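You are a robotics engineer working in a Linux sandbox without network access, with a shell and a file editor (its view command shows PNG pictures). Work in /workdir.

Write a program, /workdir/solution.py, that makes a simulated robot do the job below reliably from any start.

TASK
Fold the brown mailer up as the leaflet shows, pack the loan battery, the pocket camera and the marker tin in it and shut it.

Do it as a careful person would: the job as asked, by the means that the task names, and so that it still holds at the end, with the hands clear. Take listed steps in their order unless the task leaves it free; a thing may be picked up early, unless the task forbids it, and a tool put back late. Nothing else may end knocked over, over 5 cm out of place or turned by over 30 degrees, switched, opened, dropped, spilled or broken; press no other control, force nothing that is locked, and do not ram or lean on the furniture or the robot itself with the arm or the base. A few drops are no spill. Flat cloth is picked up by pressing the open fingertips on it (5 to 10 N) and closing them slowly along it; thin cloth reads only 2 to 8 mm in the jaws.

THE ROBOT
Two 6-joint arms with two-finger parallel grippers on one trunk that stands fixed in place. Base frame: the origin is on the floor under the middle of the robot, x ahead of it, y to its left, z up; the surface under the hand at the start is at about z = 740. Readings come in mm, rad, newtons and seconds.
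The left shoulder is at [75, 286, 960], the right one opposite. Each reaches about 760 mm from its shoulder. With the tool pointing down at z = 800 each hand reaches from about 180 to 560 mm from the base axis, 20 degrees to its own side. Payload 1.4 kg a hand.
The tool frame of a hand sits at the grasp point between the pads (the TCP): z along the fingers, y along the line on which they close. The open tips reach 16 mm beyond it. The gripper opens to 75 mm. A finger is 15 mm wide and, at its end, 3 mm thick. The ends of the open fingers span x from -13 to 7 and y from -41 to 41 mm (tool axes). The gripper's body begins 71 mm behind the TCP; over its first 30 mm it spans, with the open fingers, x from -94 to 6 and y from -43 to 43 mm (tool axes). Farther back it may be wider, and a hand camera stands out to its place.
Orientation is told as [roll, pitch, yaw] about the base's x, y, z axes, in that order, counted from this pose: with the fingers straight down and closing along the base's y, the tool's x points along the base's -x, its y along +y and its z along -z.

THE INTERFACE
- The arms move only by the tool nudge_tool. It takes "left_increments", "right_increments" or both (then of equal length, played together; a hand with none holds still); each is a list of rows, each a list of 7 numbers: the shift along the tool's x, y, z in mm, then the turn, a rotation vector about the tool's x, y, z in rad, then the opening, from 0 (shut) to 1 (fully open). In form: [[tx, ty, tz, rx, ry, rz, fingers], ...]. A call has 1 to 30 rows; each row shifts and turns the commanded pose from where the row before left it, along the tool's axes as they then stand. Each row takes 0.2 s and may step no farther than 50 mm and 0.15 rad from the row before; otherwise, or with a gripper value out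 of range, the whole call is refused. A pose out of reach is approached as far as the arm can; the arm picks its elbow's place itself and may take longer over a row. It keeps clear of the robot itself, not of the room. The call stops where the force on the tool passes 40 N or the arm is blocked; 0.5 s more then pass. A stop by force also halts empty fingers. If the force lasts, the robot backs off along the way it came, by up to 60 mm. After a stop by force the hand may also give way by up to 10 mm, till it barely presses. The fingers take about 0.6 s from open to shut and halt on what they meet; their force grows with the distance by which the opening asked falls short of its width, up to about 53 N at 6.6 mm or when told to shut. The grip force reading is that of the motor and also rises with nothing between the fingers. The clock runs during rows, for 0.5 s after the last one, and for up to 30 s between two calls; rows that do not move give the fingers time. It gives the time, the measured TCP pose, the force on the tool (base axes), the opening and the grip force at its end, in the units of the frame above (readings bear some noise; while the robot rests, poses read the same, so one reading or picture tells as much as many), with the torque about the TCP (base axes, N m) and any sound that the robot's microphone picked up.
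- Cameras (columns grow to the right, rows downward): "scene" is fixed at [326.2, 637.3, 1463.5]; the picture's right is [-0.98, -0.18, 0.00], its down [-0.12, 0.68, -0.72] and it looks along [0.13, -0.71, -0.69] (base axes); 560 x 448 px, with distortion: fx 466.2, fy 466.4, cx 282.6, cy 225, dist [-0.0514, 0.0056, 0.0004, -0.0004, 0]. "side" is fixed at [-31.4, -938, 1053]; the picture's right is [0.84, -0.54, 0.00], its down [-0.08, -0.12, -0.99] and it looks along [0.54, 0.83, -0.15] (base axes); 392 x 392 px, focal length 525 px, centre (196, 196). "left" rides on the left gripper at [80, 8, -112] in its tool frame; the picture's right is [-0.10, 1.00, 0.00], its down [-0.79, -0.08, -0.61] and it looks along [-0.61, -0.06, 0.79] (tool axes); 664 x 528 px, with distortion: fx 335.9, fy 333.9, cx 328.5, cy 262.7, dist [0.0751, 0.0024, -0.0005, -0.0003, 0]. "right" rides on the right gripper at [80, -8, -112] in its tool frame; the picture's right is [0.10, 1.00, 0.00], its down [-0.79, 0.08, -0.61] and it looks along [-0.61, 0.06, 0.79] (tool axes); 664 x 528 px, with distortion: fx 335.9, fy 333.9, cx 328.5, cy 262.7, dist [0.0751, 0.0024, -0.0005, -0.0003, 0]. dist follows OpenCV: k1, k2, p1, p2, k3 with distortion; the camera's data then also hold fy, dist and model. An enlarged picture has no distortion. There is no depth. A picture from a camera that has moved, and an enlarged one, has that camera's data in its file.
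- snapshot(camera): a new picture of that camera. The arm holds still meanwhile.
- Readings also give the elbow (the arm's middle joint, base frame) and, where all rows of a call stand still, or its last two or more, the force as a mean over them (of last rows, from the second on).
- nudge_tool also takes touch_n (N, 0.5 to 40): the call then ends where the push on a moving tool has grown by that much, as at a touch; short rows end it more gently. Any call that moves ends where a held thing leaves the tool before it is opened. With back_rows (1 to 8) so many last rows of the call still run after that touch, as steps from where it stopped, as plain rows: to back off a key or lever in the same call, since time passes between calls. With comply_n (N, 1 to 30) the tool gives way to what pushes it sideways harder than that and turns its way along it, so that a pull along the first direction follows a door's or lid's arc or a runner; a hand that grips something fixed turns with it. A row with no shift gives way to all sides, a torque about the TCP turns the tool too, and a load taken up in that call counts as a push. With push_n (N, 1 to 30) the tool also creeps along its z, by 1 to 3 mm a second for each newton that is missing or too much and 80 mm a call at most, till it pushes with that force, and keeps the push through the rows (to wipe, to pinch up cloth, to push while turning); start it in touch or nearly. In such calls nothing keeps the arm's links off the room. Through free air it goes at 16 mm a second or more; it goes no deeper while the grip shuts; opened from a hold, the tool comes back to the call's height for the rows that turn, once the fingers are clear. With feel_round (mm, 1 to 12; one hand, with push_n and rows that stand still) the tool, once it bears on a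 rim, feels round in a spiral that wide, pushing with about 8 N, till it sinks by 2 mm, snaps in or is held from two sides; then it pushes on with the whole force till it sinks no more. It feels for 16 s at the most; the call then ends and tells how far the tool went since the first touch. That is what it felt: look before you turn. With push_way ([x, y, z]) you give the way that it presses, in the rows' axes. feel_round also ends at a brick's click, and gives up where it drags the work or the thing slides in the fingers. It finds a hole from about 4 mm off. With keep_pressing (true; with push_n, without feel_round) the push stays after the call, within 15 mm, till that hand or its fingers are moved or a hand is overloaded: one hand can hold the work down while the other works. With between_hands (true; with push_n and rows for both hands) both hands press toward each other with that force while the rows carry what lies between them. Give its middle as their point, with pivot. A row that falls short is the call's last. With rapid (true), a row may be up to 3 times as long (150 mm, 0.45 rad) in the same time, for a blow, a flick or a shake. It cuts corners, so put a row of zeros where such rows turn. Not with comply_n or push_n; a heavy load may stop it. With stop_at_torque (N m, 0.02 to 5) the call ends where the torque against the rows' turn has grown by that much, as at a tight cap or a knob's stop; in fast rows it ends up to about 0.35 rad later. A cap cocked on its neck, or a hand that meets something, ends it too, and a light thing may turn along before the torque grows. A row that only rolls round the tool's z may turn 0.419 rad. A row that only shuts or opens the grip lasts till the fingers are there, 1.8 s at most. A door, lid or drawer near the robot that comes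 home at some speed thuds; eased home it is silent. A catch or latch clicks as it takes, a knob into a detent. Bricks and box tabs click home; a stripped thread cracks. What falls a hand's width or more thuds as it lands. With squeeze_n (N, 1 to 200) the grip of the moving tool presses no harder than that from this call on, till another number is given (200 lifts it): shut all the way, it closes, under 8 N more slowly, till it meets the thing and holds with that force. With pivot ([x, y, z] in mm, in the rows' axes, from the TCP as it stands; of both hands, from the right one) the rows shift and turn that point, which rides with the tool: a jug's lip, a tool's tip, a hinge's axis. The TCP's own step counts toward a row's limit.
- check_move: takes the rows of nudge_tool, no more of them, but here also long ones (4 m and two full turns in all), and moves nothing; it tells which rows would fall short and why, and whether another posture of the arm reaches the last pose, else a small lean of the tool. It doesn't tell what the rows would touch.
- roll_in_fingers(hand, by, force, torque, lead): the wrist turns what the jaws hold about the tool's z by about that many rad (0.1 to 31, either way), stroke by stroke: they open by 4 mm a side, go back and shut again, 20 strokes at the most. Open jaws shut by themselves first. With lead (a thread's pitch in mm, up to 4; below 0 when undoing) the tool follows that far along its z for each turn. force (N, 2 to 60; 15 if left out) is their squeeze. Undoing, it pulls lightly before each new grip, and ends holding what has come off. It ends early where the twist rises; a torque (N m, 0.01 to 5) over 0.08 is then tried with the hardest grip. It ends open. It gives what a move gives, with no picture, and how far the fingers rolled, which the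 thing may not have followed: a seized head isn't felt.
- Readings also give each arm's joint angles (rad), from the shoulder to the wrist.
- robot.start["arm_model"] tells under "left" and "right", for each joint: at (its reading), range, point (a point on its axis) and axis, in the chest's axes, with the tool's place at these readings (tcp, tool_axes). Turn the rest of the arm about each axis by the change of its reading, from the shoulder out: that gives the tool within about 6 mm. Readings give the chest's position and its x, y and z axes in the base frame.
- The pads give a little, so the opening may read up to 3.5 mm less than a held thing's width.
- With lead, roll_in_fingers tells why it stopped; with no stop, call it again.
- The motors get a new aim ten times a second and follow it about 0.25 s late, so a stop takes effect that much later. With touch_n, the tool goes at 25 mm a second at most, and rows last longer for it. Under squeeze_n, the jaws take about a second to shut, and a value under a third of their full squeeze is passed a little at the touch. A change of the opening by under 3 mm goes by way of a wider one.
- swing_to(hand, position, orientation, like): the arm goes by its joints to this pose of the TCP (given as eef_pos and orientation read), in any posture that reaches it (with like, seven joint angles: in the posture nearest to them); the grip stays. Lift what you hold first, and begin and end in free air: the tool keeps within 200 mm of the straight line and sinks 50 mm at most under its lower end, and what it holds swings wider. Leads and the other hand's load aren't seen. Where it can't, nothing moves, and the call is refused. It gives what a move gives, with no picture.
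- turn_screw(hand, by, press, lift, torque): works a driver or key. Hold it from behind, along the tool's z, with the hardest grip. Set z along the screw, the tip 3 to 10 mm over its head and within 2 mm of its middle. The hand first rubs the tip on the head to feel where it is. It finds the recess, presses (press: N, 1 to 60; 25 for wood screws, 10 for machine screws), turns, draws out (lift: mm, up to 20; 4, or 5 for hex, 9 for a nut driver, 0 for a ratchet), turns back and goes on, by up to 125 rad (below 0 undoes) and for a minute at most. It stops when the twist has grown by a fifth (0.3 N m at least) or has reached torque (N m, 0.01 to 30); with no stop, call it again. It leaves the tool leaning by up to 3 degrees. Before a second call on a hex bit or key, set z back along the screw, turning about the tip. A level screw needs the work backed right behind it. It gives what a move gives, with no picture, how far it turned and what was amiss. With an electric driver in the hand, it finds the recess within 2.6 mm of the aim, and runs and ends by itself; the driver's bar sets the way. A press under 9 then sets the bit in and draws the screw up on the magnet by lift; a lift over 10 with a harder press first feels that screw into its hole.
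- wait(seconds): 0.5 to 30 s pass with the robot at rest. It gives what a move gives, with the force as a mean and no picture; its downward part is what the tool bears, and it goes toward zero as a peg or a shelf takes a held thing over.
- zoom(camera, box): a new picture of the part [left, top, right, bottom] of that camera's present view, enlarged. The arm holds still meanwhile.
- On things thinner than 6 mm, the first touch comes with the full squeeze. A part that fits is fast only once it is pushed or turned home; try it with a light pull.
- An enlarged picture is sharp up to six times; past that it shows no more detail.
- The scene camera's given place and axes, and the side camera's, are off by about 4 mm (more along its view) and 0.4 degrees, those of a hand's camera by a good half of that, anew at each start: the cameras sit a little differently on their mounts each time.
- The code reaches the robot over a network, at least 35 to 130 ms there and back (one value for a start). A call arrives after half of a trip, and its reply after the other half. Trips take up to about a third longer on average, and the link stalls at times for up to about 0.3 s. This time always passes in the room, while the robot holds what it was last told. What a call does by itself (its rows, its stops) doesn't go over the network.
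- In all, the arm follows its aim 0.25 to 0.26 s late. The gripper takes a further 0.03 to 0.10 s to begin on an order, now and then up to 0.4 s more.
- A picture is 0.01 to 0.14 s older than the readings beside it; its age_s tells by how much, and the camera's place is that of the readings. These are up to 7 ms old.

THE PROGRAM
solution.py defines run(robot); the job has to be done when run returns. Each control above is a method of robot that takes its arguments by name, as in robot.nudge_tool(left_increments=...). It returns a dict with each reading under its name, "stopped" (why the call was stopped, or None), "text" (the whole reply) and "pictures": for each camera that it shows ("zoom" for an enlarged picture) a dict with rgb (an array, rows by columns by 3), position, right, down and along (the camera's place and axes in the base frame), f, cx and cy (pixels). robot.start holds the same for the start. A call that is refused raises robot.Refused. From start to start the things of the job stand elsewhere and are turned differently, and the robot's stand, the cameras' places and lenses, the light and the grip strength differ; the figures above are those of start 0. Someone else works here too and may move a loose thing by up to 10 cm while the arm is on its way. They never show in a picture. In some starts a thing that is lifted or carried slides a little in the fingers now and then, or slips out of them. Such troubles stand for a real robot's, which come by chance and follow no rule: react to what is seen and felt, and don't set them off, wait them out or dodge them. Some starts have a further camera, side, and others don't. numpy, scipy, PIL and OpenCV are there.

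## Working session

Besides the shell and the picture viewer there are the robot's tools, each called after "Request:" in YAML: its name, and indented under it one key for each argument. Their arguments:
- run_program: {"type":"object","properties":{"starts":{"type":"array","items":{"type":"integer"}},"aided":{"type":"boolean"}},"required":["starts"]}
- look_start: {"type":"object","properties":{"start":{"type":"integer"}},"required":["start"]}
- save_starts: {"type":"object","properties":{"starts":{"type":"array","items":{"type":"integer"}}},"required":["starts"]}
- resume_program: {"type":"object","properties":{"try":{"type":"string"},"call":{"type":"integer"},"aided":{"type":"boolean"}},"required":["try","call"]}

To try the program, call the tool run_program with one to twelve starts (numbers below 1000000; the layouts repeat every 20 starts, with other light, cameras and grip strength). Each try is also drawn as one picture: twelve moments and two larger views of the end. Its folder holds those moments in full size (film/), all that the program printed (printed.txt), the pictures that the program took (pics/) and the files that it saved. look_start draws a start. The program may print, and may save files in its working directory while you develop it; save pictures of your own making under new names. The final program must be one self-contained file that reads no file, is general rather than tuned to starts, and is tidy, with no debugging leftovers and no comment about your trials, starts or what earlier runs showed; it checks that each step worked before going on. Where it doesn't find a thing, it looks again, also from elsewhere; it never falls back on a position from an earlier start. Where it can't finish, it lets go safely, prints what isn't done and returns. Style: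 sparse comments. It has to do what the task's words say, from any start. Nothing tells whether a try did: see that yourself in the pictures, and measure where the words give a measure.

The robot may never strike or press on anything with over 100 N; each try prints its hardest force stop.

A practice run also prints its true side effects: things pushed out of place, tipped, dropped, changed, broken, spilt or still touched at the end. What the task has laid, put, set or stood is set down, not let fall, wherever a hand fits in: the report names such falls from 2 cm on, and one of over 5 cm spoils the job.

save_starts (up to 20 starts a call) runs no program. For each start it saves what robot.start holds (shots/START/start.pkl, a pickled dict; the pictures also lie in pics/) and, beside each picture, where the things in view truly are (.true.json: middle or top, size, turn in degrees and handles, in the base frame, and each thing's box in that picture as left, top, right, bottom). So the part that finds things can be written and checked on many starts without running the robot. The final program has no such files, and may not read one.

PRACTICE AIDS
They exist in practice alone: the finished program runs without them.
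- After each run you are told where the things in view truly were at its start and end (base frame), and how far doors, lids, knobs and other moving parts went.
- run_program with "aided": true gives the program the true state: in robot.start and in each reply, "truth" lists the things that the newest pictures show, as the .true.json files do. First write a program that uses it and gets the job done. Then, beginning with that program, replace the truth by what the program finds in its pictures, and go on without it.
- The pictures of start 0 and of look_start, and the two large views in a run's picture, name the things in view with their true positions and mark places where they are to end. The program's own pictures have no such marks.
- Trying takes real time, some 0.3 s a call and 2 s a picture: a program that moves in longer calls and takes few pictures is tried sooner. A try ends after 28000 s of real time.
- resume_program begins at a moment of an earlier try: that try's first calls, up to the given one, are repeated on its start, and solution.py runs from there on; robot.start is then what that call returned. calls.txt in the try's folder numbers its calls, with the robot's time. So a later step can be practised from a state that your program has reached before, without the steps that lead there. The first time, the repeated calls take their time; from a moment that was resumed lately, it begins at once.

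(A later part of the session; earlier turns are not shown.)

```bash
cd /workdir/dev; cat h_items.py
```

```text
# ---------------------------------------------------------------- seeing the three things
# A thing's frame: origin on the table under its middle (the camera's: of its body), x along its length or its lens.
# Its shapes are (kind, length, width, height): as it stands at first, and as it may lie after a fall.

THINGS = {'battery': (('battery', 70, 40, 26), ('battery', 70, 26, 40)),
          'camera': (('camera', 36, 36, 28), ('camera', 36, 28, 36), ('upright', 36, 28, 36)),
          'tin': (('tin', 46, 46, 24), ('bare tin', 46, 46, 24), ('wheel', 46, 24, 46))}
CIRCLE = np.array([[*way(a), 0] for a in range(0, 360, 15)])


def footprint(shape):
    kind, length, width, _ = shape
    if 'tin' in kind:
        return CIRCLE[::3] * width / 2
    body = [[x * length / 2, y * width / 2, 0] for x in (-1, 0, 1) for y in (-1, 0, 1)]
    return np.array(body + [[36, -11, 0], [36, 11, 0]] * (kind == 'camera'))


def yellowness(rgb):
    red, blue = tints(rgb)
    return np.clip((-blue - 0.4) / 0.4, 0, 1) * (red > -0.1) * (red < 0.36) * (rgb[..., 1] > 35)


def is_red(rgb):
    red, blue = tints(rgb)
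    return (red > 0.42) & (abs(blue + 0.07) < 0.2) & (rgb[..., 0] > 60)


def is_grey(rgb, least=45):
    red, blue = tints(rgb)
    return (red > -0.26) & (red < 0.12) & (abs(blue + 0.02) < 0.13) & (rgb[..., 1] > least)


def is_black(rgb, white):
    return np.clip((0.5 - rgb.max(-1) / white) / 0.12, 0, 1) * (tints(rgb)[0] > -0.28)


def likeness(view, shape, tries, reach):
    """How well the shape fits the picture at each (x, y, yaw), from 0 to 1; its edges may be off by the reach."""
    kind, length, width, height = shape
    turns, at = Rotation.from_euler('z', -tries[:, 2:]).as_matrix(), np.column_stack([tries[:, :2], np.full(len(tries), TABLE)])
    toward = ((view.place[:3, 3] - at)[:, None] * turns[:, :2]).sum(2) / (view.place[2, 3] - TABLE)

    def colours(points):
        return view.colours(view.project(at[:, None] + np.array(points, float) @ turns))

    def on_wheel(radius, angles, offsets):
        angle, y = np.transpose(list(itertools.product(np.radians(angles), offsets)))
        angle = angle + np.arctan(toward[:, :1]) * np.where(radius > 23, 1, 0.5)
        return is_grey(colours(np.stack([radius * np.sin(angle), y + 0 * angle, 23 + radius * np.cos(angle)], 2)), 70)
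    if kind == 'wheel':
        inner, outer = (on_wheel(23, range(-30, 31, 10), (-y, y)) for y in (12 - reach, 12.5 + reach))
        return (inner & ~outer).mean(1) * (1 - on_wheel(24 + reach, (-90, 90), (-6, 0, 6)).mean(1))
    rim, out = (CIRCLE * width / 2, CIRCLE) if 'tin' in kind else edge_samples(np.array(symmetric([(length / 2, -width / 2),
                                                                                                    (length / 2, width / 2)])), 5)
    if kind == 'battery':
        facing = ((view.place[:3, 3] - at[:, None] - rim @ turns) * (out @ turns)).sum(2) > 0
        rim = rim + np.where(facing, 0, height)[..., None] * UP
        inner, outer = (yellowness(colours(rim + k * out)) for k in (-min(reach, 2.5), reach))
        return np.sqrt(np.clip(inner - outer, 0, 1).mean(1))
    inner, outer = (colours(rim + height * UP + k * reach * out) for k in (-1, 1))
    step = np.log(inner / outer)
    edge = np.minimum(1, abs(step.mean(2)) / 0.25 + step.std(2) / 0.05) * is_grey(inner, 50)
    top = colours(np.vstack([CIRCLE[::3] * r for r in (4, 8, 12)]) + height * UP)
    if kind == 'upright':
        lens = is_black(colours(np.vstack([CIRCLE[::3] * r for r in (7, 10)]) + 54 * UP), inner[..., 1].max(1)[:, None])
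        return np.minimum(1, edge.mean(1) / 0.8) * lens.mean(1)
    if 'tin' in kind:
        return edge.mean(1) * (np.minimum(1, is_red(top).mean(1) / 0.4) if kind == 'tin' else is_grey(top, 60).mean(1))
    light, axis = np.median(top[..., 1], 1)[:, None], height / 2 + 10
    barrel = np.array([(x, y, axis - abs(y) / 3) for x in (24, 28, 32) for y in (-6, 0, 6)])
    lens, *others = (is_black(colours(barrel @ rot(k * np.pi / 2 * UP).T), light).mean(1) for k in range(4))
    stray = np.max(np.array(others) * (np.array([toward[:, 1], -toward[:, 0], -toward[:, 1]]) < 0.15), 0)
    beyond = is_black(colours([(54, y, axis) for y in (-6, 0, 6)]), light).mean(1)
    edge *= ((step.mean(2) > 0) | ~is_grey(outer)) * (1 - yellowness(outer))
    return edge.mean(1) * is_grey(top, 85).mean(1) * (0.5 + 0.5 * lens) * (1 - 0.18 * beyond) * (1 - 0.15 * stray)


def fit_thing(view, shape, place):
    """The thing's place near a guess, and how well it fits there."""
    x = vec(*place[:2, 3], yaw_of(place))
    steps = np.stack(np.meshgrid(range(-2, 3), range(-2, 3), [0] if 'tin' in shape[0] else range(-2, 3)), -1).reshape(-1, 3)
    for size, reach in ((3, 4), (1.5, 2.5), (0.8, 1.6)):
        tries = x + steps * size * [1, 1, 0.03]
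        scores = likeness(view, shape, tries, reach)
        x = np.average(tries, 0, np.exp((scores - scores.max()) / 0.03))
    return planar(*x), likeness(view, shape, x[None], 2.5)[0]


def find_shape(view, shape, allowed):
    """The best place for a shape among the allowed cells of the grid, and how well it fits."""
    kind, rgb = shape[0], from_above(view, shape[3])
    if kind == 'battery':
        likely = share_of(yellowness(rgb) > 0.8, 55) > 0.15
    elif kind == 'upright':
        likely = (share_of(is_grey(rgb, 70), 40) > 0.25) & (share_of(rgb.max(2) < 90, 45) > 0.08)
    elif kind == 'tin':
        likely = share_of(is_red(rgb), 18) > 0.3
    else:
        likely = (share_of(is_grey(rgb, 70), 20) > 0.7) & ((share_of(rgb.max(2) < 75, 70) > 0.02) | (kind != 'camera'))
        likely &= share_of(yellowness(rgb) > 0.8, 48) < 0.12
    spots = GRID[::2, ::2][likely & allowed][:, :2]
    if not len(spots):
        return np.eye(4), 0.0
    yaws = np.radians([0] if 'tin' in kind else np.arange(0, 360, 15) if kind == 'camera' else np.arange(0, 180, 10))
    scores = np.array([likeness(view, shape, np.column_stack([spots, np.full(len(spots), yaw)]), 4) for yaw in yaws])
    fits = []
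    for _ in range(3):
        i, j = np.unravel_index(scores.argmax(), scores.shape)
        fits.append(fit_thing(view, shape, planar(*spots[j], yaws[i])))
        scores[:, np.linalg.norm(spots - spots[j], axis=1) < 12] = 0
    return max(fits, key=lambda fit: fit[1])


def share_of(mask, size):
    return cv2.blur(np.float32(mask), (int(size / GRID_STEP),) * 2)[::2, ::2]


def find_thing(bench, view, name, near=None, least=0.72):
    """The thing's place, how well it fits, and its shape; or None. Off the mat it is only looked for near a given spot."""
    cells, ground = GRID[::2, ::2], from_above(view)
    allowed = (share_of(is_mat(ground) | is_card(ground), 100) > 0.12) & (share_of(bench.table.open, 50) > 0.05)
    if near is not None:
        allowed |= np.linalg.norm(cells[..., :2] - near[:2], axis=2) < 125
    allowed &= np.linalg.norm(cells - view.place[:3, 3], axis=2) < 2.1 * (view.place[2, 3] - TABLE)
    allowed &= cells[..., 0] > bench.table.edge + 10
    fits = []
    for i, shape in enumerate(THINGS[name] if name in bench.fallen else THINGS[name][:1]):
        if shape[0] == 'upright' and max(fit[1] for fit in fits) > 0.66:
            break
        place, share = find_shape(view, shape, allowed)
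        fits.append((place, share - 0.03 * (i > 0), shape))
        for other in set(bench.things) - {name}:
            allowed &= np.linalg.norm(cells - bench.things[other][:3, 3], axis=2) > 32
    best = max(fits, key=lambda fit: fit[1])
    return best if best[1] > least else None


# ---------------------------------------------------------------- handling the things

PACKING_LEAN = 33
HAND_BULK = np.array([*itertools.product((6, -19, -44, -69, -94), (-43, 0, 43), (-71, -90)),
                      *itertools.product((-75, -14), (-25, 25), (-115, -145, -175, -205, -240)),
                      *itertools.product((68, 106), (-24, 24), (-102, -138)), (15, 0, -120), (42, 0, -120)], float)


def hand_points(T, width):
    fingers = FINGERS[::5] + np.sign(FINGERS[::5, 1:2]) * [0, width / 2, 0]
    return apply(T, np.vstack([fingers, fingers * [1, -1, 1], HAND_BULK]))


def raised_card(bench):
    frames = stacked(bench.place, bench.angles)[EDGE_PANEL[::2]]
    card = np.einsum('nij,nj->ni', frames[:, :3, :3], EDGE_POINTS[::2]) + frames[:, :3, 3]
    return np.vstack([card[card[:, 2] > TABLE + 12], [[0, 0, 0]]])


def room(bench, s, T, width, ignore):
    """What a hand has to spare at a pose and above it, as a share of what it should have: in reach, from robot, mailer and things."""
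    reach = min(bench.rig[HAND[s]].solve(shifted(T, z * UP))[1] / 0.3 for z in (0, 60))
    if reach < 0:
        return reach
    P = hand_points(T, width)
    if bench.table.beyond(P) or any(np.less(gap(T, X), (80, 0.3)).all() for X in bench.rig[HAND[s]].barred):
        return -1.0
    others = [apply(place, footprint(bench.shapes[name]) + z * UP)
              for name, place in bench.things.items() if name != ignore for z in (12, bench.shapes[name][3])]
    card = cdist(np.vstack([P + z * UP for z in (0, 40, 80)]), raised_card(bench)).min()
    return min(reach, (P[:, 0].min() - 175) / 25, (card - 16) / 16, (cdist(P, np.vstack([*others, [[0, 0, 0]]])).min() - 8) / 12)


def beside(bench, s):
    return bench.tip(s, (235, -10, 140), (10, 30, 0))


def travel(bench, s, T, grip, clear):
    """Brings a hand to a pose by the simplest of several ways that keeps it off the mailer."""
    rig, hand, card = bench.rig, HAND[s], raised_card(bench)

    def spare(X):
        return min(cdist(hand_points(X, 75), card).min(), 20 + 300 * rig[hand].solve(X)[1])

    def rank(route):
        height, *stops = route
        poses = []
        for A, B in zip([rig[hand].target] + stops, stops):
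            up, down = raised(A, height), raised(B, height)
            poses += between(A, up, 25) + [row[0] for row in rig.sweep(hand, down, start=up)] + between(down, B, 25)
        return min(enough, *map(spare, poses))
    enough = min(32, spare(rig[hand].target) - 3, spare(T) - 3)
    side = beside(bench, s)
    height, *stops = max(((clear, T), (clear, side, T), (clear + 70, T), (clear + 70, side, T), (clear + 150, T)), key=rank)
    for stop in stops:
        bench.bring(s, stop, grip, 0, height)


def grasp_pose(place, turn, lean, tilt=0.0):
    R = place[:3, :3] @ rot([0, 0, np.radians(turn)]) @ rot([np.radians(tilt), 0, 0]) @ leaning(0, lean)
    return pose(R, place[:3, 3] + (15 + 6 * abs(way(lean)[1])) * UP - R @ [0, 0, 9])


def grasps(bench, name, place, packing):
    """The ways to grasp a thing there, best first, as (room, side, turn, lean)."""
    kind, found = bench.shapes[name][0], []
    turns = range(0, 360, 20 if 'tin' in kind else 90 if kind == 'camera' and not packing else 180)
    for s, hand in HAND.items():
        across = max(0, s * place[1, 3])
        for turn in turns if across < 130 and kind != 'upright' else ():
            aside = abs(wrap(yaw_of(place) + np.radians(turn - heading_to(hand, place[:3, 3]))))
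            for lean in (PACKING_LEAN,) if packing else (PACKING_LEAN, 20, 6, 41, 49, -10, -25):
                if aside < 2.1 and distance_to(hand, place[:3, 3]) < 720:
                    spare = room(bench, s, grasp_pose(place, turn, lean), opening_for(bench.shapes[name], turn), name)
                    rank = min(spare, 1) - 0.1 * aside - abs(lean - 28) / 100 - across / 200
                    rank -= 0.5 * (name == 'camera' and turn % 180 > 0)
                    found.append((rank, spare, s, turn, lean))
    return [grasp[1:] for grasp in sorted(found, reverse=True) if grasp[1] > 0.1]


def width_for(shape, turn):
    return 54 if shape[0] == 'camera' and turn % 180 else shape[2]


def opening_for(shape, turn):
    return min(75, width_for(shape, turn) + 24)


def gripped(shape, place, turn):
    """The spot of a thing that comes between the fingers."""
    return place @ pose(p=[9 * (width_for(shape, turn) == 54), 0, 0])


def go_round(bench, s):
    """Takes a hand to the side of the mailer, if its lid is up."""
    if bench.angles['back'] > 45 and gap(bench.rig[HAND[s]].target, parked(HAND[s]))[0] > 20:
        travel(bench, s, beside(bench, s), None, 110)


def stand_back(bench):
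    for s in HAND:
        go_round(bench, s)


def look_at(bench, name, spot, distance):
    """A picture of a spot where a thing may be, by the hand that is nearer to it; None if it cannot get there."""
    s = 1 if spot[1] < bench.place[1, 3] else -1
    for ahead, farther, twist, lean in itertools.product((0, 70, 130), (0, 50, 110), (0, -45, 45, -85, 85), (-15, 5, 25)):
        T = viewpoint(bench.rig, HAND[s], vec(spot[0] + ahead, spot[1], TABLE), distance + farther + ahead, lean, twist)
        if T is not None and room(bench, s, T, 75, name) > 0.4:
            if bench.reached(s)[0] < 150:
                go_round(bench, s)
            travel(bench, s, T, 1.0, 100)
            return bench.rig.look(HAND[s])
    return None


def locate(bench, name):
    """Finds a thing with a hand camera: where it was, else where the scene camera shows it, else all over the mat."""
    table, last = bench.table, bench.things[name][:3, 3].copy() if name in bench.things else None

    def spots():
        if last is not None:
            yield last, 220
            yield last, 330
        found = find_thing(bench, bench.rig.look('scene', vec(table.edge + 220, table.middle, TABLE), 380), name, last)
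        if found is not None:
            yield found[0][:3, 3], 220
        for y in (table.right + 70, table.left - 70, table.middle):
            for x in (90, 260, 420):
                yield vec(table.edge + x, y), 330
    for least in (0.72, 0.55):
        for spot, distance in spots():
            for again in range(3):
                view = look_at(bench, name, spot, distance)
                found = None if view is None else find_thing(bench, view, name, last, least)
                if found is None:
                    break
                off = np.linalg.norm(found[0][:2, 3] - spot[:2])
                if off < 10 or found[1] > 0.84 and (off < 45 or again):
                    bench.things[name], _, bench.shapes[name] = found
                    return
                spot, distance = found[0][:3, 3], 220 + 50 * (off < 45)
        bench.fallen.add(name)
    raise Unfinished('the ' + name + ' was not found')


def take(bench, name, s, turn, lean):
    """Grasps and lifts a thing, if it is still where it was seen."""
    rig, hand, place = bench.rig, HAND[s], bench.things[name]
    T = grasp_pose(gripped(bench.shapes[name], place, turn), turn, lean)
    travel(bench, s, shifted(T, 45 * UP), opening_for(bench.shapes[name], turn) / 75, 80)
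    now, share = fit_thing(rig.look(hand), bench.shapes[name], place)
    note('hover', name, round(share, 2), difference(inv(place) @ now)[[0, 1, 5]] * [1, 1, 57])
    found_there_twice = gap(bench.doubted.pop(name, np.eye(4)), place)[0] < 8
    if (share < 0.45 or gap(now, place)[0] > 9) and not found_there_twice:
        bench.doubted[name] = place
        raise Mishap('it has moved')
    bench.go(s, T, step=10)
    rig.grasp(hand, 30)
    bench.go(s, shifted(T, 14 * UP), step=7)
    check_hold(bench, name, s, turn)


def check_hold(bench, name, s, turn):
    note('width', name, bench.rig.width(HAND[s]))
    if abs(bench.rig.width(HAND[s]) + 1.5 - width_for(bench.shapes[name], turn)) > 5:
        raise Mishap('it is not in the fingers')


def put(bench, name, s, turn, T, spare, above):
    travel(bench, s, shifted(T, above * UP), None, 72)
    check_hold(bench, name, s, turn)
    bench.go(s, shifted(T, 10 * UP), shifted(T, -2 * UP), step=7)
    note('put', name, bench.rig[HAND[s]].pose[:3, 3] - T[:3, 3])
    if gap(T, bench.rig[HAND[s]].pose)[0] > 14:
        bench.go(s, shifted(T, above * UP))
        raise Mishap('something is in the way')
    bench.go(s, min(1.0, (width_for(bench.shapes[name], turn) + 2 * spare) / 75))
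    bench.go(s, shifted(T, (above + 15) * UP), step=12)


def put_back(bench, name, s, turn, lean):
    """Returns a held thing to where it was taken from or, if the arm does not get there, sets it down where it is."""
    T = grasp_pose(gripped(bench.shapes[name], bench.things[name], turn), turn, lean)
    for _ in range(3):
        try:
            if gap(T, bench.rig[HAND[s]].target)[0] > 30:
                go_round(bench, s)
                travel(bench, s, shifted(T, 35 * UP), None, 72)
            return bench.go(s, T, 1.0, step=8)
        except Mishap as mishap:
            print('While trying to put the ' + name + ' back:', mishap)
    bench.rig.lower(HAND[s])
    bench.rig.dropped = bench.rig[HAND[s]].pose


def carry(bench, name, grasp, place, into_box=False, tilt=0.0):
    """Takes a thing to a place; where that fails with the thing in the hand, it is put back."""
    s, turn, lean = grasp
    bench.rig.dropped = None
    try:
        take(bench, name, s, turn, lean)
        if into_box:
            go_round(bench, s)
        spare, above = (2.2, 62) if into_box else (7, 35)
        put(bench, name, s, turn, grasp_pose(gripped(bench.shapes[name], place, turn), turn, lean, tilt), spare, above)
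    except Mishap:
        if bench.rig.loaded(HAND[s]):
            put_back(bench, name, s, turn, lean)
        if bench.rig.dropped is not None:
            bench.things[name] = planar(*bench.rig.dropped[:2, 3], 0)
            bench.fallen.add(name)
        raise
    bench.things[name] = place


# ---------------------------------------------------------------- making room

class Table:
    """The mat, and how far each spot of it is from anything else."""

    def __init__(self, views, blank):
        covered = cv2.dilate(blank_mask(blank, GRID.shape[:2], GRID[0, 0, :2], GRID_STEP), np.ones((11, 11), np.uint8)) > 0
        mat = np.any([is_mat(from_above(view)) for view in views], 0) | covered
        mat = cv2.morphologyEx(np.uint8(mat), cv2.MORPH_OPEN, np.ones((7, 7), np.uint8))
        _, labels, stats, _ = cv2.connectedComponentsWithStats(mat)
        mat = labels == 1 + stats[1:, 4].argmax()
        x, y = GRID[..., 0], GRID[..., 1]
        bare = mat & ~covered
        self.edge = x[bare.sum(1) > 25, 0].min() - 12
        self.right, self.left = y[0, bare.sum(0) > 25][[0, -1]]
        self.middle = (self.right + self.left) / 2
        near = (x > self.edge) & (x < self.edge + 395) & (y > self.right - 12) & (y < self.left + 45)
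        self.clearance = cv2.distanceTransform(np.uint8((near | mat) & (x > self.edge)), cv2.DIST_L2, 3) * GRID_STEP
        disc = cv2.getStructuringElement(cv2.MORPH_ELLIPSE, (int(110 / GRID_STEP) | 1,) * 2)
        self.open = cv2.morphologyEx(np.uint8(near | mat), cv2.MORPH_CLOSE, disc) > 0

    def spare(self, points):
        return self.clearance[cells_of(points)]

    def beyond(self, points):
        """Whether any point lies where the leaflet stands; it leans back."""
        ground = points - np.outer(points[:, 2] - TABLE, [0.4, 0, 0])
        far = (ground[:, 0] > self.edge + 395) & (ground[:, 1] > self.right + 30) & (ground[:, 1] < self.left - 30)
        return not self.open[cells_of(ground[far])].all()


def cells_of(points):
    rows, columns = np.moveaxis(np.int32((points[..., :2] - GRID[0, 0, :2]) / GRID_STEP), -1, 0)
    return np.clip(rows, 0, len(GRID) - 1), np.clip(columns, 0, GRID.shape[1] - 1)


# Where the blank lies and the hands pass low, as (u, u, v, v) in the mailer frame, with +u on the leading side.
BLANK_ZONES = ((-204, 204, -52, 52), (-141, 141, -103, 103), (-132, 132, 103, 200), (-84, 84, 200, 249))
BACK_ZONES = BLANK_ZONES + ((-266, 238, -60, 60), (100, 305, 122, 238), (130, 215, 60, 122))
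SIDE_ZONES = ((-266, 376, -76, 26), (-266, 238, -76, 60), (-238, 232, -76, 100), (-212, 212, -103, 152), (215, 320, -190, -130),
              (-95, 95, -130, -103))


def outside(points, zones):
    """How far points lie outside all zones, each given as (mailer place, leading side, rectangles)."""
    least = np.full(points.shape[:-1], np.inf)
    for place, s, boxes in zones:
        u, v, _ = np.moveaxis(apply(inv(place), points), -1, 0)
        for u0, u1, v0, v1 in boxes:
            du, dv = np.maximum(u0 - s * u, s * u - u1), np.maximum(v0 - v, v - v1)
            least = np.minimum(least, np.minimum(np.maximum(du, dv), 0) + np.hypot(np.maximum(du, 0), np.maximum(dv, 0)))
    return least


def find_spot(bench, name, grasp, zones, wishes, crowd):
    """Where a hand can set a thing down outside the zones, best also outside the wished ones, and pick it up for packing.
    It may crowd the zones and the other things by so many mm."""
    s, turn, lean = grasp
    hand, spots = HAND[s], GRID[::4, ::4].reshape(-1, 3)
    spots = spots[(bench.table.spare(spots) > 30) & (abs(distance_to(hand, spots.T) - 420) < 240) & (s * spots[:, 1] < 60)]
    spots = spots[outside(spots, zones) > 20 - crowd]
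    others = [place[:3, 3] for other, place in bench.things.items() if other != name]
    apart = cdist(spots, others + [np.zeros(3)]).min(1)
    options = []
    for aside in (0, -30, 30, -60, 60):
        yaws = np.radians(heading_to(hand, spots.T) + aside - turn)
        turns = Rotation.from_euler('z', yaws[:, None]).as_matrix()
        points = spots[:, None] + np.einsum('nij,kj->nki', turns, footprint(bench.shapes[name]))
        far = np.clip((spots[:, 0] - bench.table.edge - 330) / 3, 0, 15)
        spare = np.minimum(outside(points, zones) + crowd, bench.table.spare(points) - 6 - far[:, None]).min(1)
        rank = np.minimum(spare, 15) + np.clip(outside(points, wishes).min(1), -10, 15) - abs(aside) / 30
        rank -= np.linalg.norm(spots - bench.things[name][:3, 3], axis=1) / 150
        rank -= np.clip(100 - apart, 0, None) / 2 + np.clip(300 - spots[:, 0], 0, None) / 6
        free = (spare > 2) & (apart > 78 - crowd)
        options += [(r, *spot[:2], yaw) for r, spot, yaw in zip(rank[free], spots[free], yaws[free])]
    later = copy.copy(bench)
    later.place = bench.home @ pose(p=[0, 20, 0])
    for _, *where in sorted(options, reverse=True)[:900]:
        place = planar(*where)
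        T = grasp_pose(gripped(bench.shapes[name], place, turn), turn, lean)
        if room(bench, s, T, width_for(bench.shapes[name], turn) + 14, name) > 0.3:
            if grasps(bench, name, place, True) and grasps(later, name, place, True):
                return place
    return None


def move_aside(bench, name, zones, wishes=()):
    found = grasps(bench, name, bench.things[name], False)[:7]
    for crowd, (_, *grasp) in itertools.product((0, 14), found):
        place = find_spot(bench, name, grasp, zones, wishes, crowd)
        if place is not None:
            return carry(bench, name, grasp, place)
    draw_nearer(bench, name, zones if found else ())


def draw_nearer(bench, name, zones):
    """Hooks the shut fingers behind a thing that cannot be grasped where it is, and slides it to a better place,
    no deeper into the zones. A camera that stands upright is laid over that way."""
    place, shape, options = bench.things[name], bench.shapes[name], []
    others = [other[:3, 3] for key, other in bench.things.items() if key != name] + [np.zeros(3)]
    for (s, hand), aside, pull in itertools.product(HAND.items(), range(-90, 91, 30), (75, 130)):
        heading = heading_to(hand, place[:3, 3])
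        along = -vec(*way(heading + aside), 0)
        track = place[:3, 3] + np.outer(np.linspace(25, pull, 5), along)
        free = min(1, (bench.table.spare(track[-1]) - 20) / 20, (cdist(track, others).min() - 62) / 15,
                   (cdist(track, raised_card(bench)).min() - 50) / 20)
        if free < 0 or s * place[1, 3] > 130 or outside(track, zones).min() < min(25, outside(place[:3, 3], zones)):
            continue
        gain = bool(grasps(bench, name, shifted(place, pull * along), False))
        gain += (distance_to(hand, place[:3, 3]) - distance_to(hand, track[-1])) / 250
        for lean, twist in ((15, 0), (30, 0), (45, 0), (45, -90), (45, 90), (55, -90), (55, 90)):
            R = leaning(heading, lean, twist)
            behind = 8 + 16 * np.tan(np.radians(lean)) - (footprint(shape) @ place[:3, :3].T @ along).min()
            T = pose(R, place[:3, 3] + (44 if shape[0] == 'upright' else 12) * UP - behind * along - R @ PAD)
            spare = min(free, *(room(bench, s, shifted(T, d * along), 0, name) for d in (0, pull + 15)))
            if spare > 0:
                options.append((gain + spare - abs(aside) / 120 - lean / 200 - pull / 300, len(options), s, T, along, pull))
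    if not options:
        raise Mishap('there is no way to move it aside')
    *_, s, T, along, pull = max(options)
    note('draw nearer', name, s, along, pull)
    travel(bench, s, shifted(T, 40 * UP), 0.0, 80)
    bench.go(s, T, (shifted(T, 20 * along), 1.5 * along), shifted(T, (pull + 15) * along), step=8)
    bench.go(s, (shifted(T, pull * along), FREE), shifted(T, pull * along + 60 * UP))
    bench.things[name] = shifted(place, (40 if shape[0] == 'upright' else pull - 5) * along)


def clear_zones(bench, zones, wishes=(), allowed=22):
    """Moves the things out of the zones; one that finds no other place may reach into them by the allowed mm."""
    def in_the_way(name, margin=1):
        return outside(apply(bench.things[name], footprint(bench.shapes[name])), zones).min() < margin
    if not any(in_the_way(name) for name in THINGS):
        return
    if bench.holds:
        bench.let_go()
    bench.park()
    for attempt, name in itertools.product(range(4), THINGS):
        if in_the_way(name, 1 if attempt < 2 else -15):
            try:
                locate(bench, name)
                if in_the_way(name):
                    move_aside(bench, name, zones, wishes)
                    locate(bench, name)
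            except Mishap as mishap:
                print('While trying to move the ' + name + ':', mishap)
                bench.let_go()
            stand_back(bench)
            bench.park()
    if any(in_the_way(name, -allowed) for name in THINGS):
        raise Unfinished('could not make room for folding')
```

```bash
cd /workdir/dev; cat t41.py; cat x11.py; cat build.py; cat ed1.py; cat k_job.py
```

```text
import json,sys,glob
from lib import *
def view(f):
    p=json.load(open(f[:-4]+'.json')); p['rgb']=cv2.imread(f)[...,::-1]; v=View(p); return View(p,None,colour_gains(v))
fs=sorted(glob.glob('/workdir/runs/078_start113/pics/*.png'))
cells=GRID[::2,::2]
def test(f,near):
    v=view(f); allowed=np.linalg.norm(cells[...,:2]-near,axis=2)<90
    print(f[-22:],[(s[0],np.round(p[:2,3]).tolist(),round(float(x),2)) for s in THINGS['camera'] for p,x in [find_shape(v,s,allowed)]])
for f in fs[88:122]:
    if 'right' in f or 'zoom' in f: test(f,vec(326,-298))
fs=sorted(glob.glob('/workdir/runs/078_start119/pics/*.png'))
for i in(112,113): test(fs[i],vec(503,-320))
_run=run
def run(robot):
    guarded(lambda:_run(fresh(robot)))
import sys,glob,re
parts=sorted(glob.glob('/workdir/dev/[a-k]_*.py'))
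src=''.join(open(p).read() for p in parts)
open('/workdir/dev/lib.py','w').write(src)
if len(sys.argv)>1:
    if sys.argv[1]=='final':
        src=open('/workdir/dev/head.txt').read()+''.join(l for l in src.splitlines(True) if not re.match(r'\s*(show|note|anchor)\(',l))
        open('/workdir/solution.py','w').write(src)
    else: open('/workdir/solution.py','w').write(src+'\n'+open('/workdir/dev/devtools.py').read()+'\n'+open('/workdir/dev/'+sys.argv[1]).read())
import re
def sub(f,a,b,count=1):
    s=open(f).read()
    assert a in s,(f,a)
    open(f,'w').write(s.replace(a,b,count))
def between(f,a,b,new):
    s=open(f).read(); i=s.index(a); j=s.index(b,i) if b else len(s)
    open(f,'w').write(s[:i]+new+s[j:])


# ---------------------------------------------------------------- the job

SLOTS = {'battery': (-50.5, 3), 'camera': (52.5, 4), 'tin': (2, 8)}


def slide_to(bench, goal, zones):
    """Clears the way and drags the mailer to the goal; it turns where it has room to."""
    for attempt in range(8):
        distance, angle = gap(bench.place, goal)
        if distance < 10 + attempt and angle < 0.05 + 0.008 * attempt:
            return
        stop = goal
        if angle > 0.7:
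            middle = apply(goal, BLANK_MIDDLE)
            stop = shifted(goal, [min(0, bench.table.edge + 165 - middle[0]), 0, 0])
        swept = [(on_the_way(bench.place, stop, t), 1, BLANK_ZONES) for t in np.linspace(0, 1, 13)]
        clear_zones(bench, swept, zones, 50)
        try:
            drag(bench, stop, bench.table.edge)
        except Mishap as mishap:
            print('While trying to slide the mailer:', mishap)
            bench.let_go()
        bench.inspect()
    if gap(bench.place, goal)[0] > 25 or gap(bench.place, goal)[1] > 0.15:
        raise Unfinished('could not slide the mailer into place')


def realign(bench):
    """Brings the mailer back to where it is worked on: by a finished wall, or under the fingertips."""
    rig, angles = bench.rig, bench.angles
    u, v, *_, yaw = difference(inv(bench.home) @ bench.place)
    walls = [s for s in HAND if 'outer' + MARK[s] in bench.locked]
    if abs(u) < 30 and abs(v) < 20 and abs(yaw) < 0.14 or 12 < angles['back'] < 55:
        return
    if not walls and max(angles['outer+'], angles['outer-']) > 12:
        return
    note('realign', round(u), round(v), round(yaw * 57))
    bench.let_go()
    if angles['back'] < 55:
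        return slide_to(bench, bench.home, [])
    if walls:
        sides, press = [min(walls, key=lambda s: distance_to(HAND[s], apply(bench.place, [150 * s, 0, 0])))], 0
        bench.watch(-sides[0])
        clamp(bench, sides[0], press=0)
    else:
        sides, press = list(HAND), 5
        for s in sides:
            hold_flap(bench, s, press)
    shares, paths = np.linspace(0, 1.05, int((np.hypot(u, v) + 140 * abs(yaw)) / 9) + 3), {}
    for hand in map(HAND.get, sides):
        poses = [blend(bench.place, bench.home, t) @ inv(bench.place) @ rig[hand].target for t in shares]
        push = max(0.8, 0.65 * press) * unit(poses[-1][:3, 3] - poses[0][:3, 3]) - press * UP
        paths[hand] = [(T, 0.0, push) for T in poses] + [(poses[-1], 0.0, -press * UP)]
    rig.play(paths)
    bench.place = bench.home
    bench.let_go()
    bench.inspect()


def packed(bench, name):
    u, v, _ = np.abs(apply(inv(bench.place) @ bench.things[name], footprint(bench.shapes[name]))).max(0)
    return u < 95 and v < 57


def shows(bench, name):
    """Whether the newest pictures show something other than card where the thing's top should be."""
    points = apply(bench.things[name], 0.6 * footprint(bench.shapes[name]) + bench.shapes[name][3] * UP)
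    frames = stacked(bench.place, bench.angles)
    card = np.concatenate([is_card(view.colours(view.project(points[None])))[0, first_hits(frames, view.place[:3, 3], points) > 1]
                           for view in bench.views])
    note('shows', name, len(card), card.sum())
    return card.sum() <= 0.6 * len(card)


def slot_for(bench, name):
    """A thing's own place along the box or, if another one has fallen there, the freest."""
    taken = [apply(inv(bench.place) @ bench.things[other], footprint(bench.shapes[other]))[:, 0]
             for other in THINGS if other != name and packed(bench, other)]
    return max((SLOTS[name][0], 0, 50.5, -50.5, 25, -25), key=lambda u: min([25] + [max(x.min() - u, u - x.max()) for x in taken]))


def pack(bench, name):
    """Sets a thing down in its slot, with the hand leaning away from the lid and from the nearer side wall."""
    stand_back(bench)
    locate(bench, name)
    if packed(bench, name):
        return
    for _ in range(3):
        if not grasps(bench, name, bench.things[name], True):
            move_aside(bench, name, [(bench.place, 1, ((-170, 170, -90, 110),))])
            locate(bench, name)
    if not grasps(bench, name, bench.things[name], True):
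        raise Mishap('it cannot be grasped')
    _, s, turn, lean = grasps(bench, name, bench.things[name], True)[0]
    u, v = slot_for(bench, name), SLOTS[name][1] - 9 * way(turn)[0] * (name == 'camera')
    carry(bench, name, (s, turn, lean), bench.place @ planar(u, v, np.radians(90 - turn), CARD), True, -4 * np.sign(u) * (abs(u) > 30))
    bench.shift(s, 15, -25, 25)


def pack_all(bench):
    """Packs the things in turn; one that has failed twice lets the next go first, which may be in its way."""
    bench.inspect()
    waiting, failures = list(THINGS), dict.fromkeys(THINGS, 0)
    while waiting:
        name = waiting.pop(0)
        try:
            pack(bench, name)
            failed = False
        except Mishap as mishap:
            print('While trying to pack the ' + name + ':', mishap)
            failed = True
            bench.let_go()
            stand_back(bench)
        bench.inspect()
        if failed or not packed(bench, name) or not shows(bench, name):
            bench.fallen.add(name)
            failures[name] += 1
            waiting.insert(int(failures[name] > 1), name)
            if failures[name] > 6:
                raise Unfinished('could not pack the ' + name)


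def set_up(bench):
    """Finds the mat and the things; returns the side that leads in folding, and where to fold the back and the rest."""
    rig = bench.rig
    views = [rig.look('scene')]
    for hand in HANDS:
        views += [view for x in (380, 600) for *_, view in take_views(rig, hand, vec(x, 240 * SIDE[hand], TABLE), ((340, 0, 0),))]
    table = bench.table = Table(views, bench.place)
    for name in THINGS:
        fits = [(fit, view) for view in views[1:] for fit in [find_thing(bench, view, name)] if fit is not None]
        if fits:
            bench.things[name], _, bench.shapes[name] = max(fits, key=lambda x: x[0][1] - gap(x[0][0], x[1].place)[0] / 1500)[0]
    for name in THINGS:
        if name not in bench.things:
            locate(bench, name)
    y = np.clip(table.middle / 4, -15, 25)
    first, second = (planar(x, y, -np.pi / 2) for x in (np.clip(405, table.edge + 92, table.edge + 156), max(405, table.edge + 72)))
    return 1 if table.middle < -30 else -1, first, second


def prepare(bench, s, first, second):
    note('table', bench.table.edge, bench.table.right, bench.table.left, s, first[:2, 3])
    slide_to(bench, first, [(first, s, BACK_ZONES), (second, s, SIDE_ZONES)])
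    clear_zones(bench, [(bench.place, s, BACK_ZONES)], [(second, s, SIDE_ZONES)])
    clear_zones(bench, [(bench.place, s, BACK_ZONES), (bench.place, s, SIDE_ZONES)][:1 + (gap(first, second)[0] < 15)])
    bench.place = resurvey(bench.rig, bench.place)
    bench.home = first
    anchor(bench)
    bench.inspect()


def make_room(bench, s, second):
    bench.home = second
    place = second if gap(bench.place, second)[0] > 20 else bench.place
    clear_zones(bench, [(place, s, SIDE_ZONES), (bench.place, s, ((-215, 215, -115, 115),))])


def persist(bench, what, step):
    for _ in range(3):
        try:
            return step()
        except Mishap as mishap:
            print('While trying to ' + what + ':', mishap)
            bench.let_go()
            bench.inspect()
    raise Unfinished('could not ' + what)


def run(robot):
    steps = {'lay the blank out': lambda: prepare(bench, s, first, second),
             'raise the back wall': lambda: fold_back(bench, s),
             'make room at the sides': lambda: make_room(bench, s, second),
             'raise the front wall and fold the ears in': lambda: fold_front_and_ears(bench, s),
             'fold and lock the side walls': lambda: fold_sides(bench, s),
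             'pack the battery, the camera and the tin': lambda: pack_all(bench),
             'fold the wings': lambda: fold_wings(bench, s),
             'shut the lid': lambda: shut_lid(bench, -s)}
    bench = Bench(Rig(robot), np.eye(4))
    try:
        bench.place = survey(bench.rig)
        anchor(bench)
        s, first, second = set_up(bench)
        for what in list(steps):
            note('STAGE', what, stash(bench, s, first, second))
            persist(bench, what, steps[what])
            del steps[what]
        print('The mailer is folded, packed and shut.')
    except (Unfinished, Mishap, robot.Refused) as problem:
        print(f'Stopped: {problem}. Not done: ' + '; '.join(steps) + '.')
    try:
        bench.let_go()
        bench.park()
    except (Mishap, robot.Refused) as problem:
        print('Could not park the hands:', problem)
```

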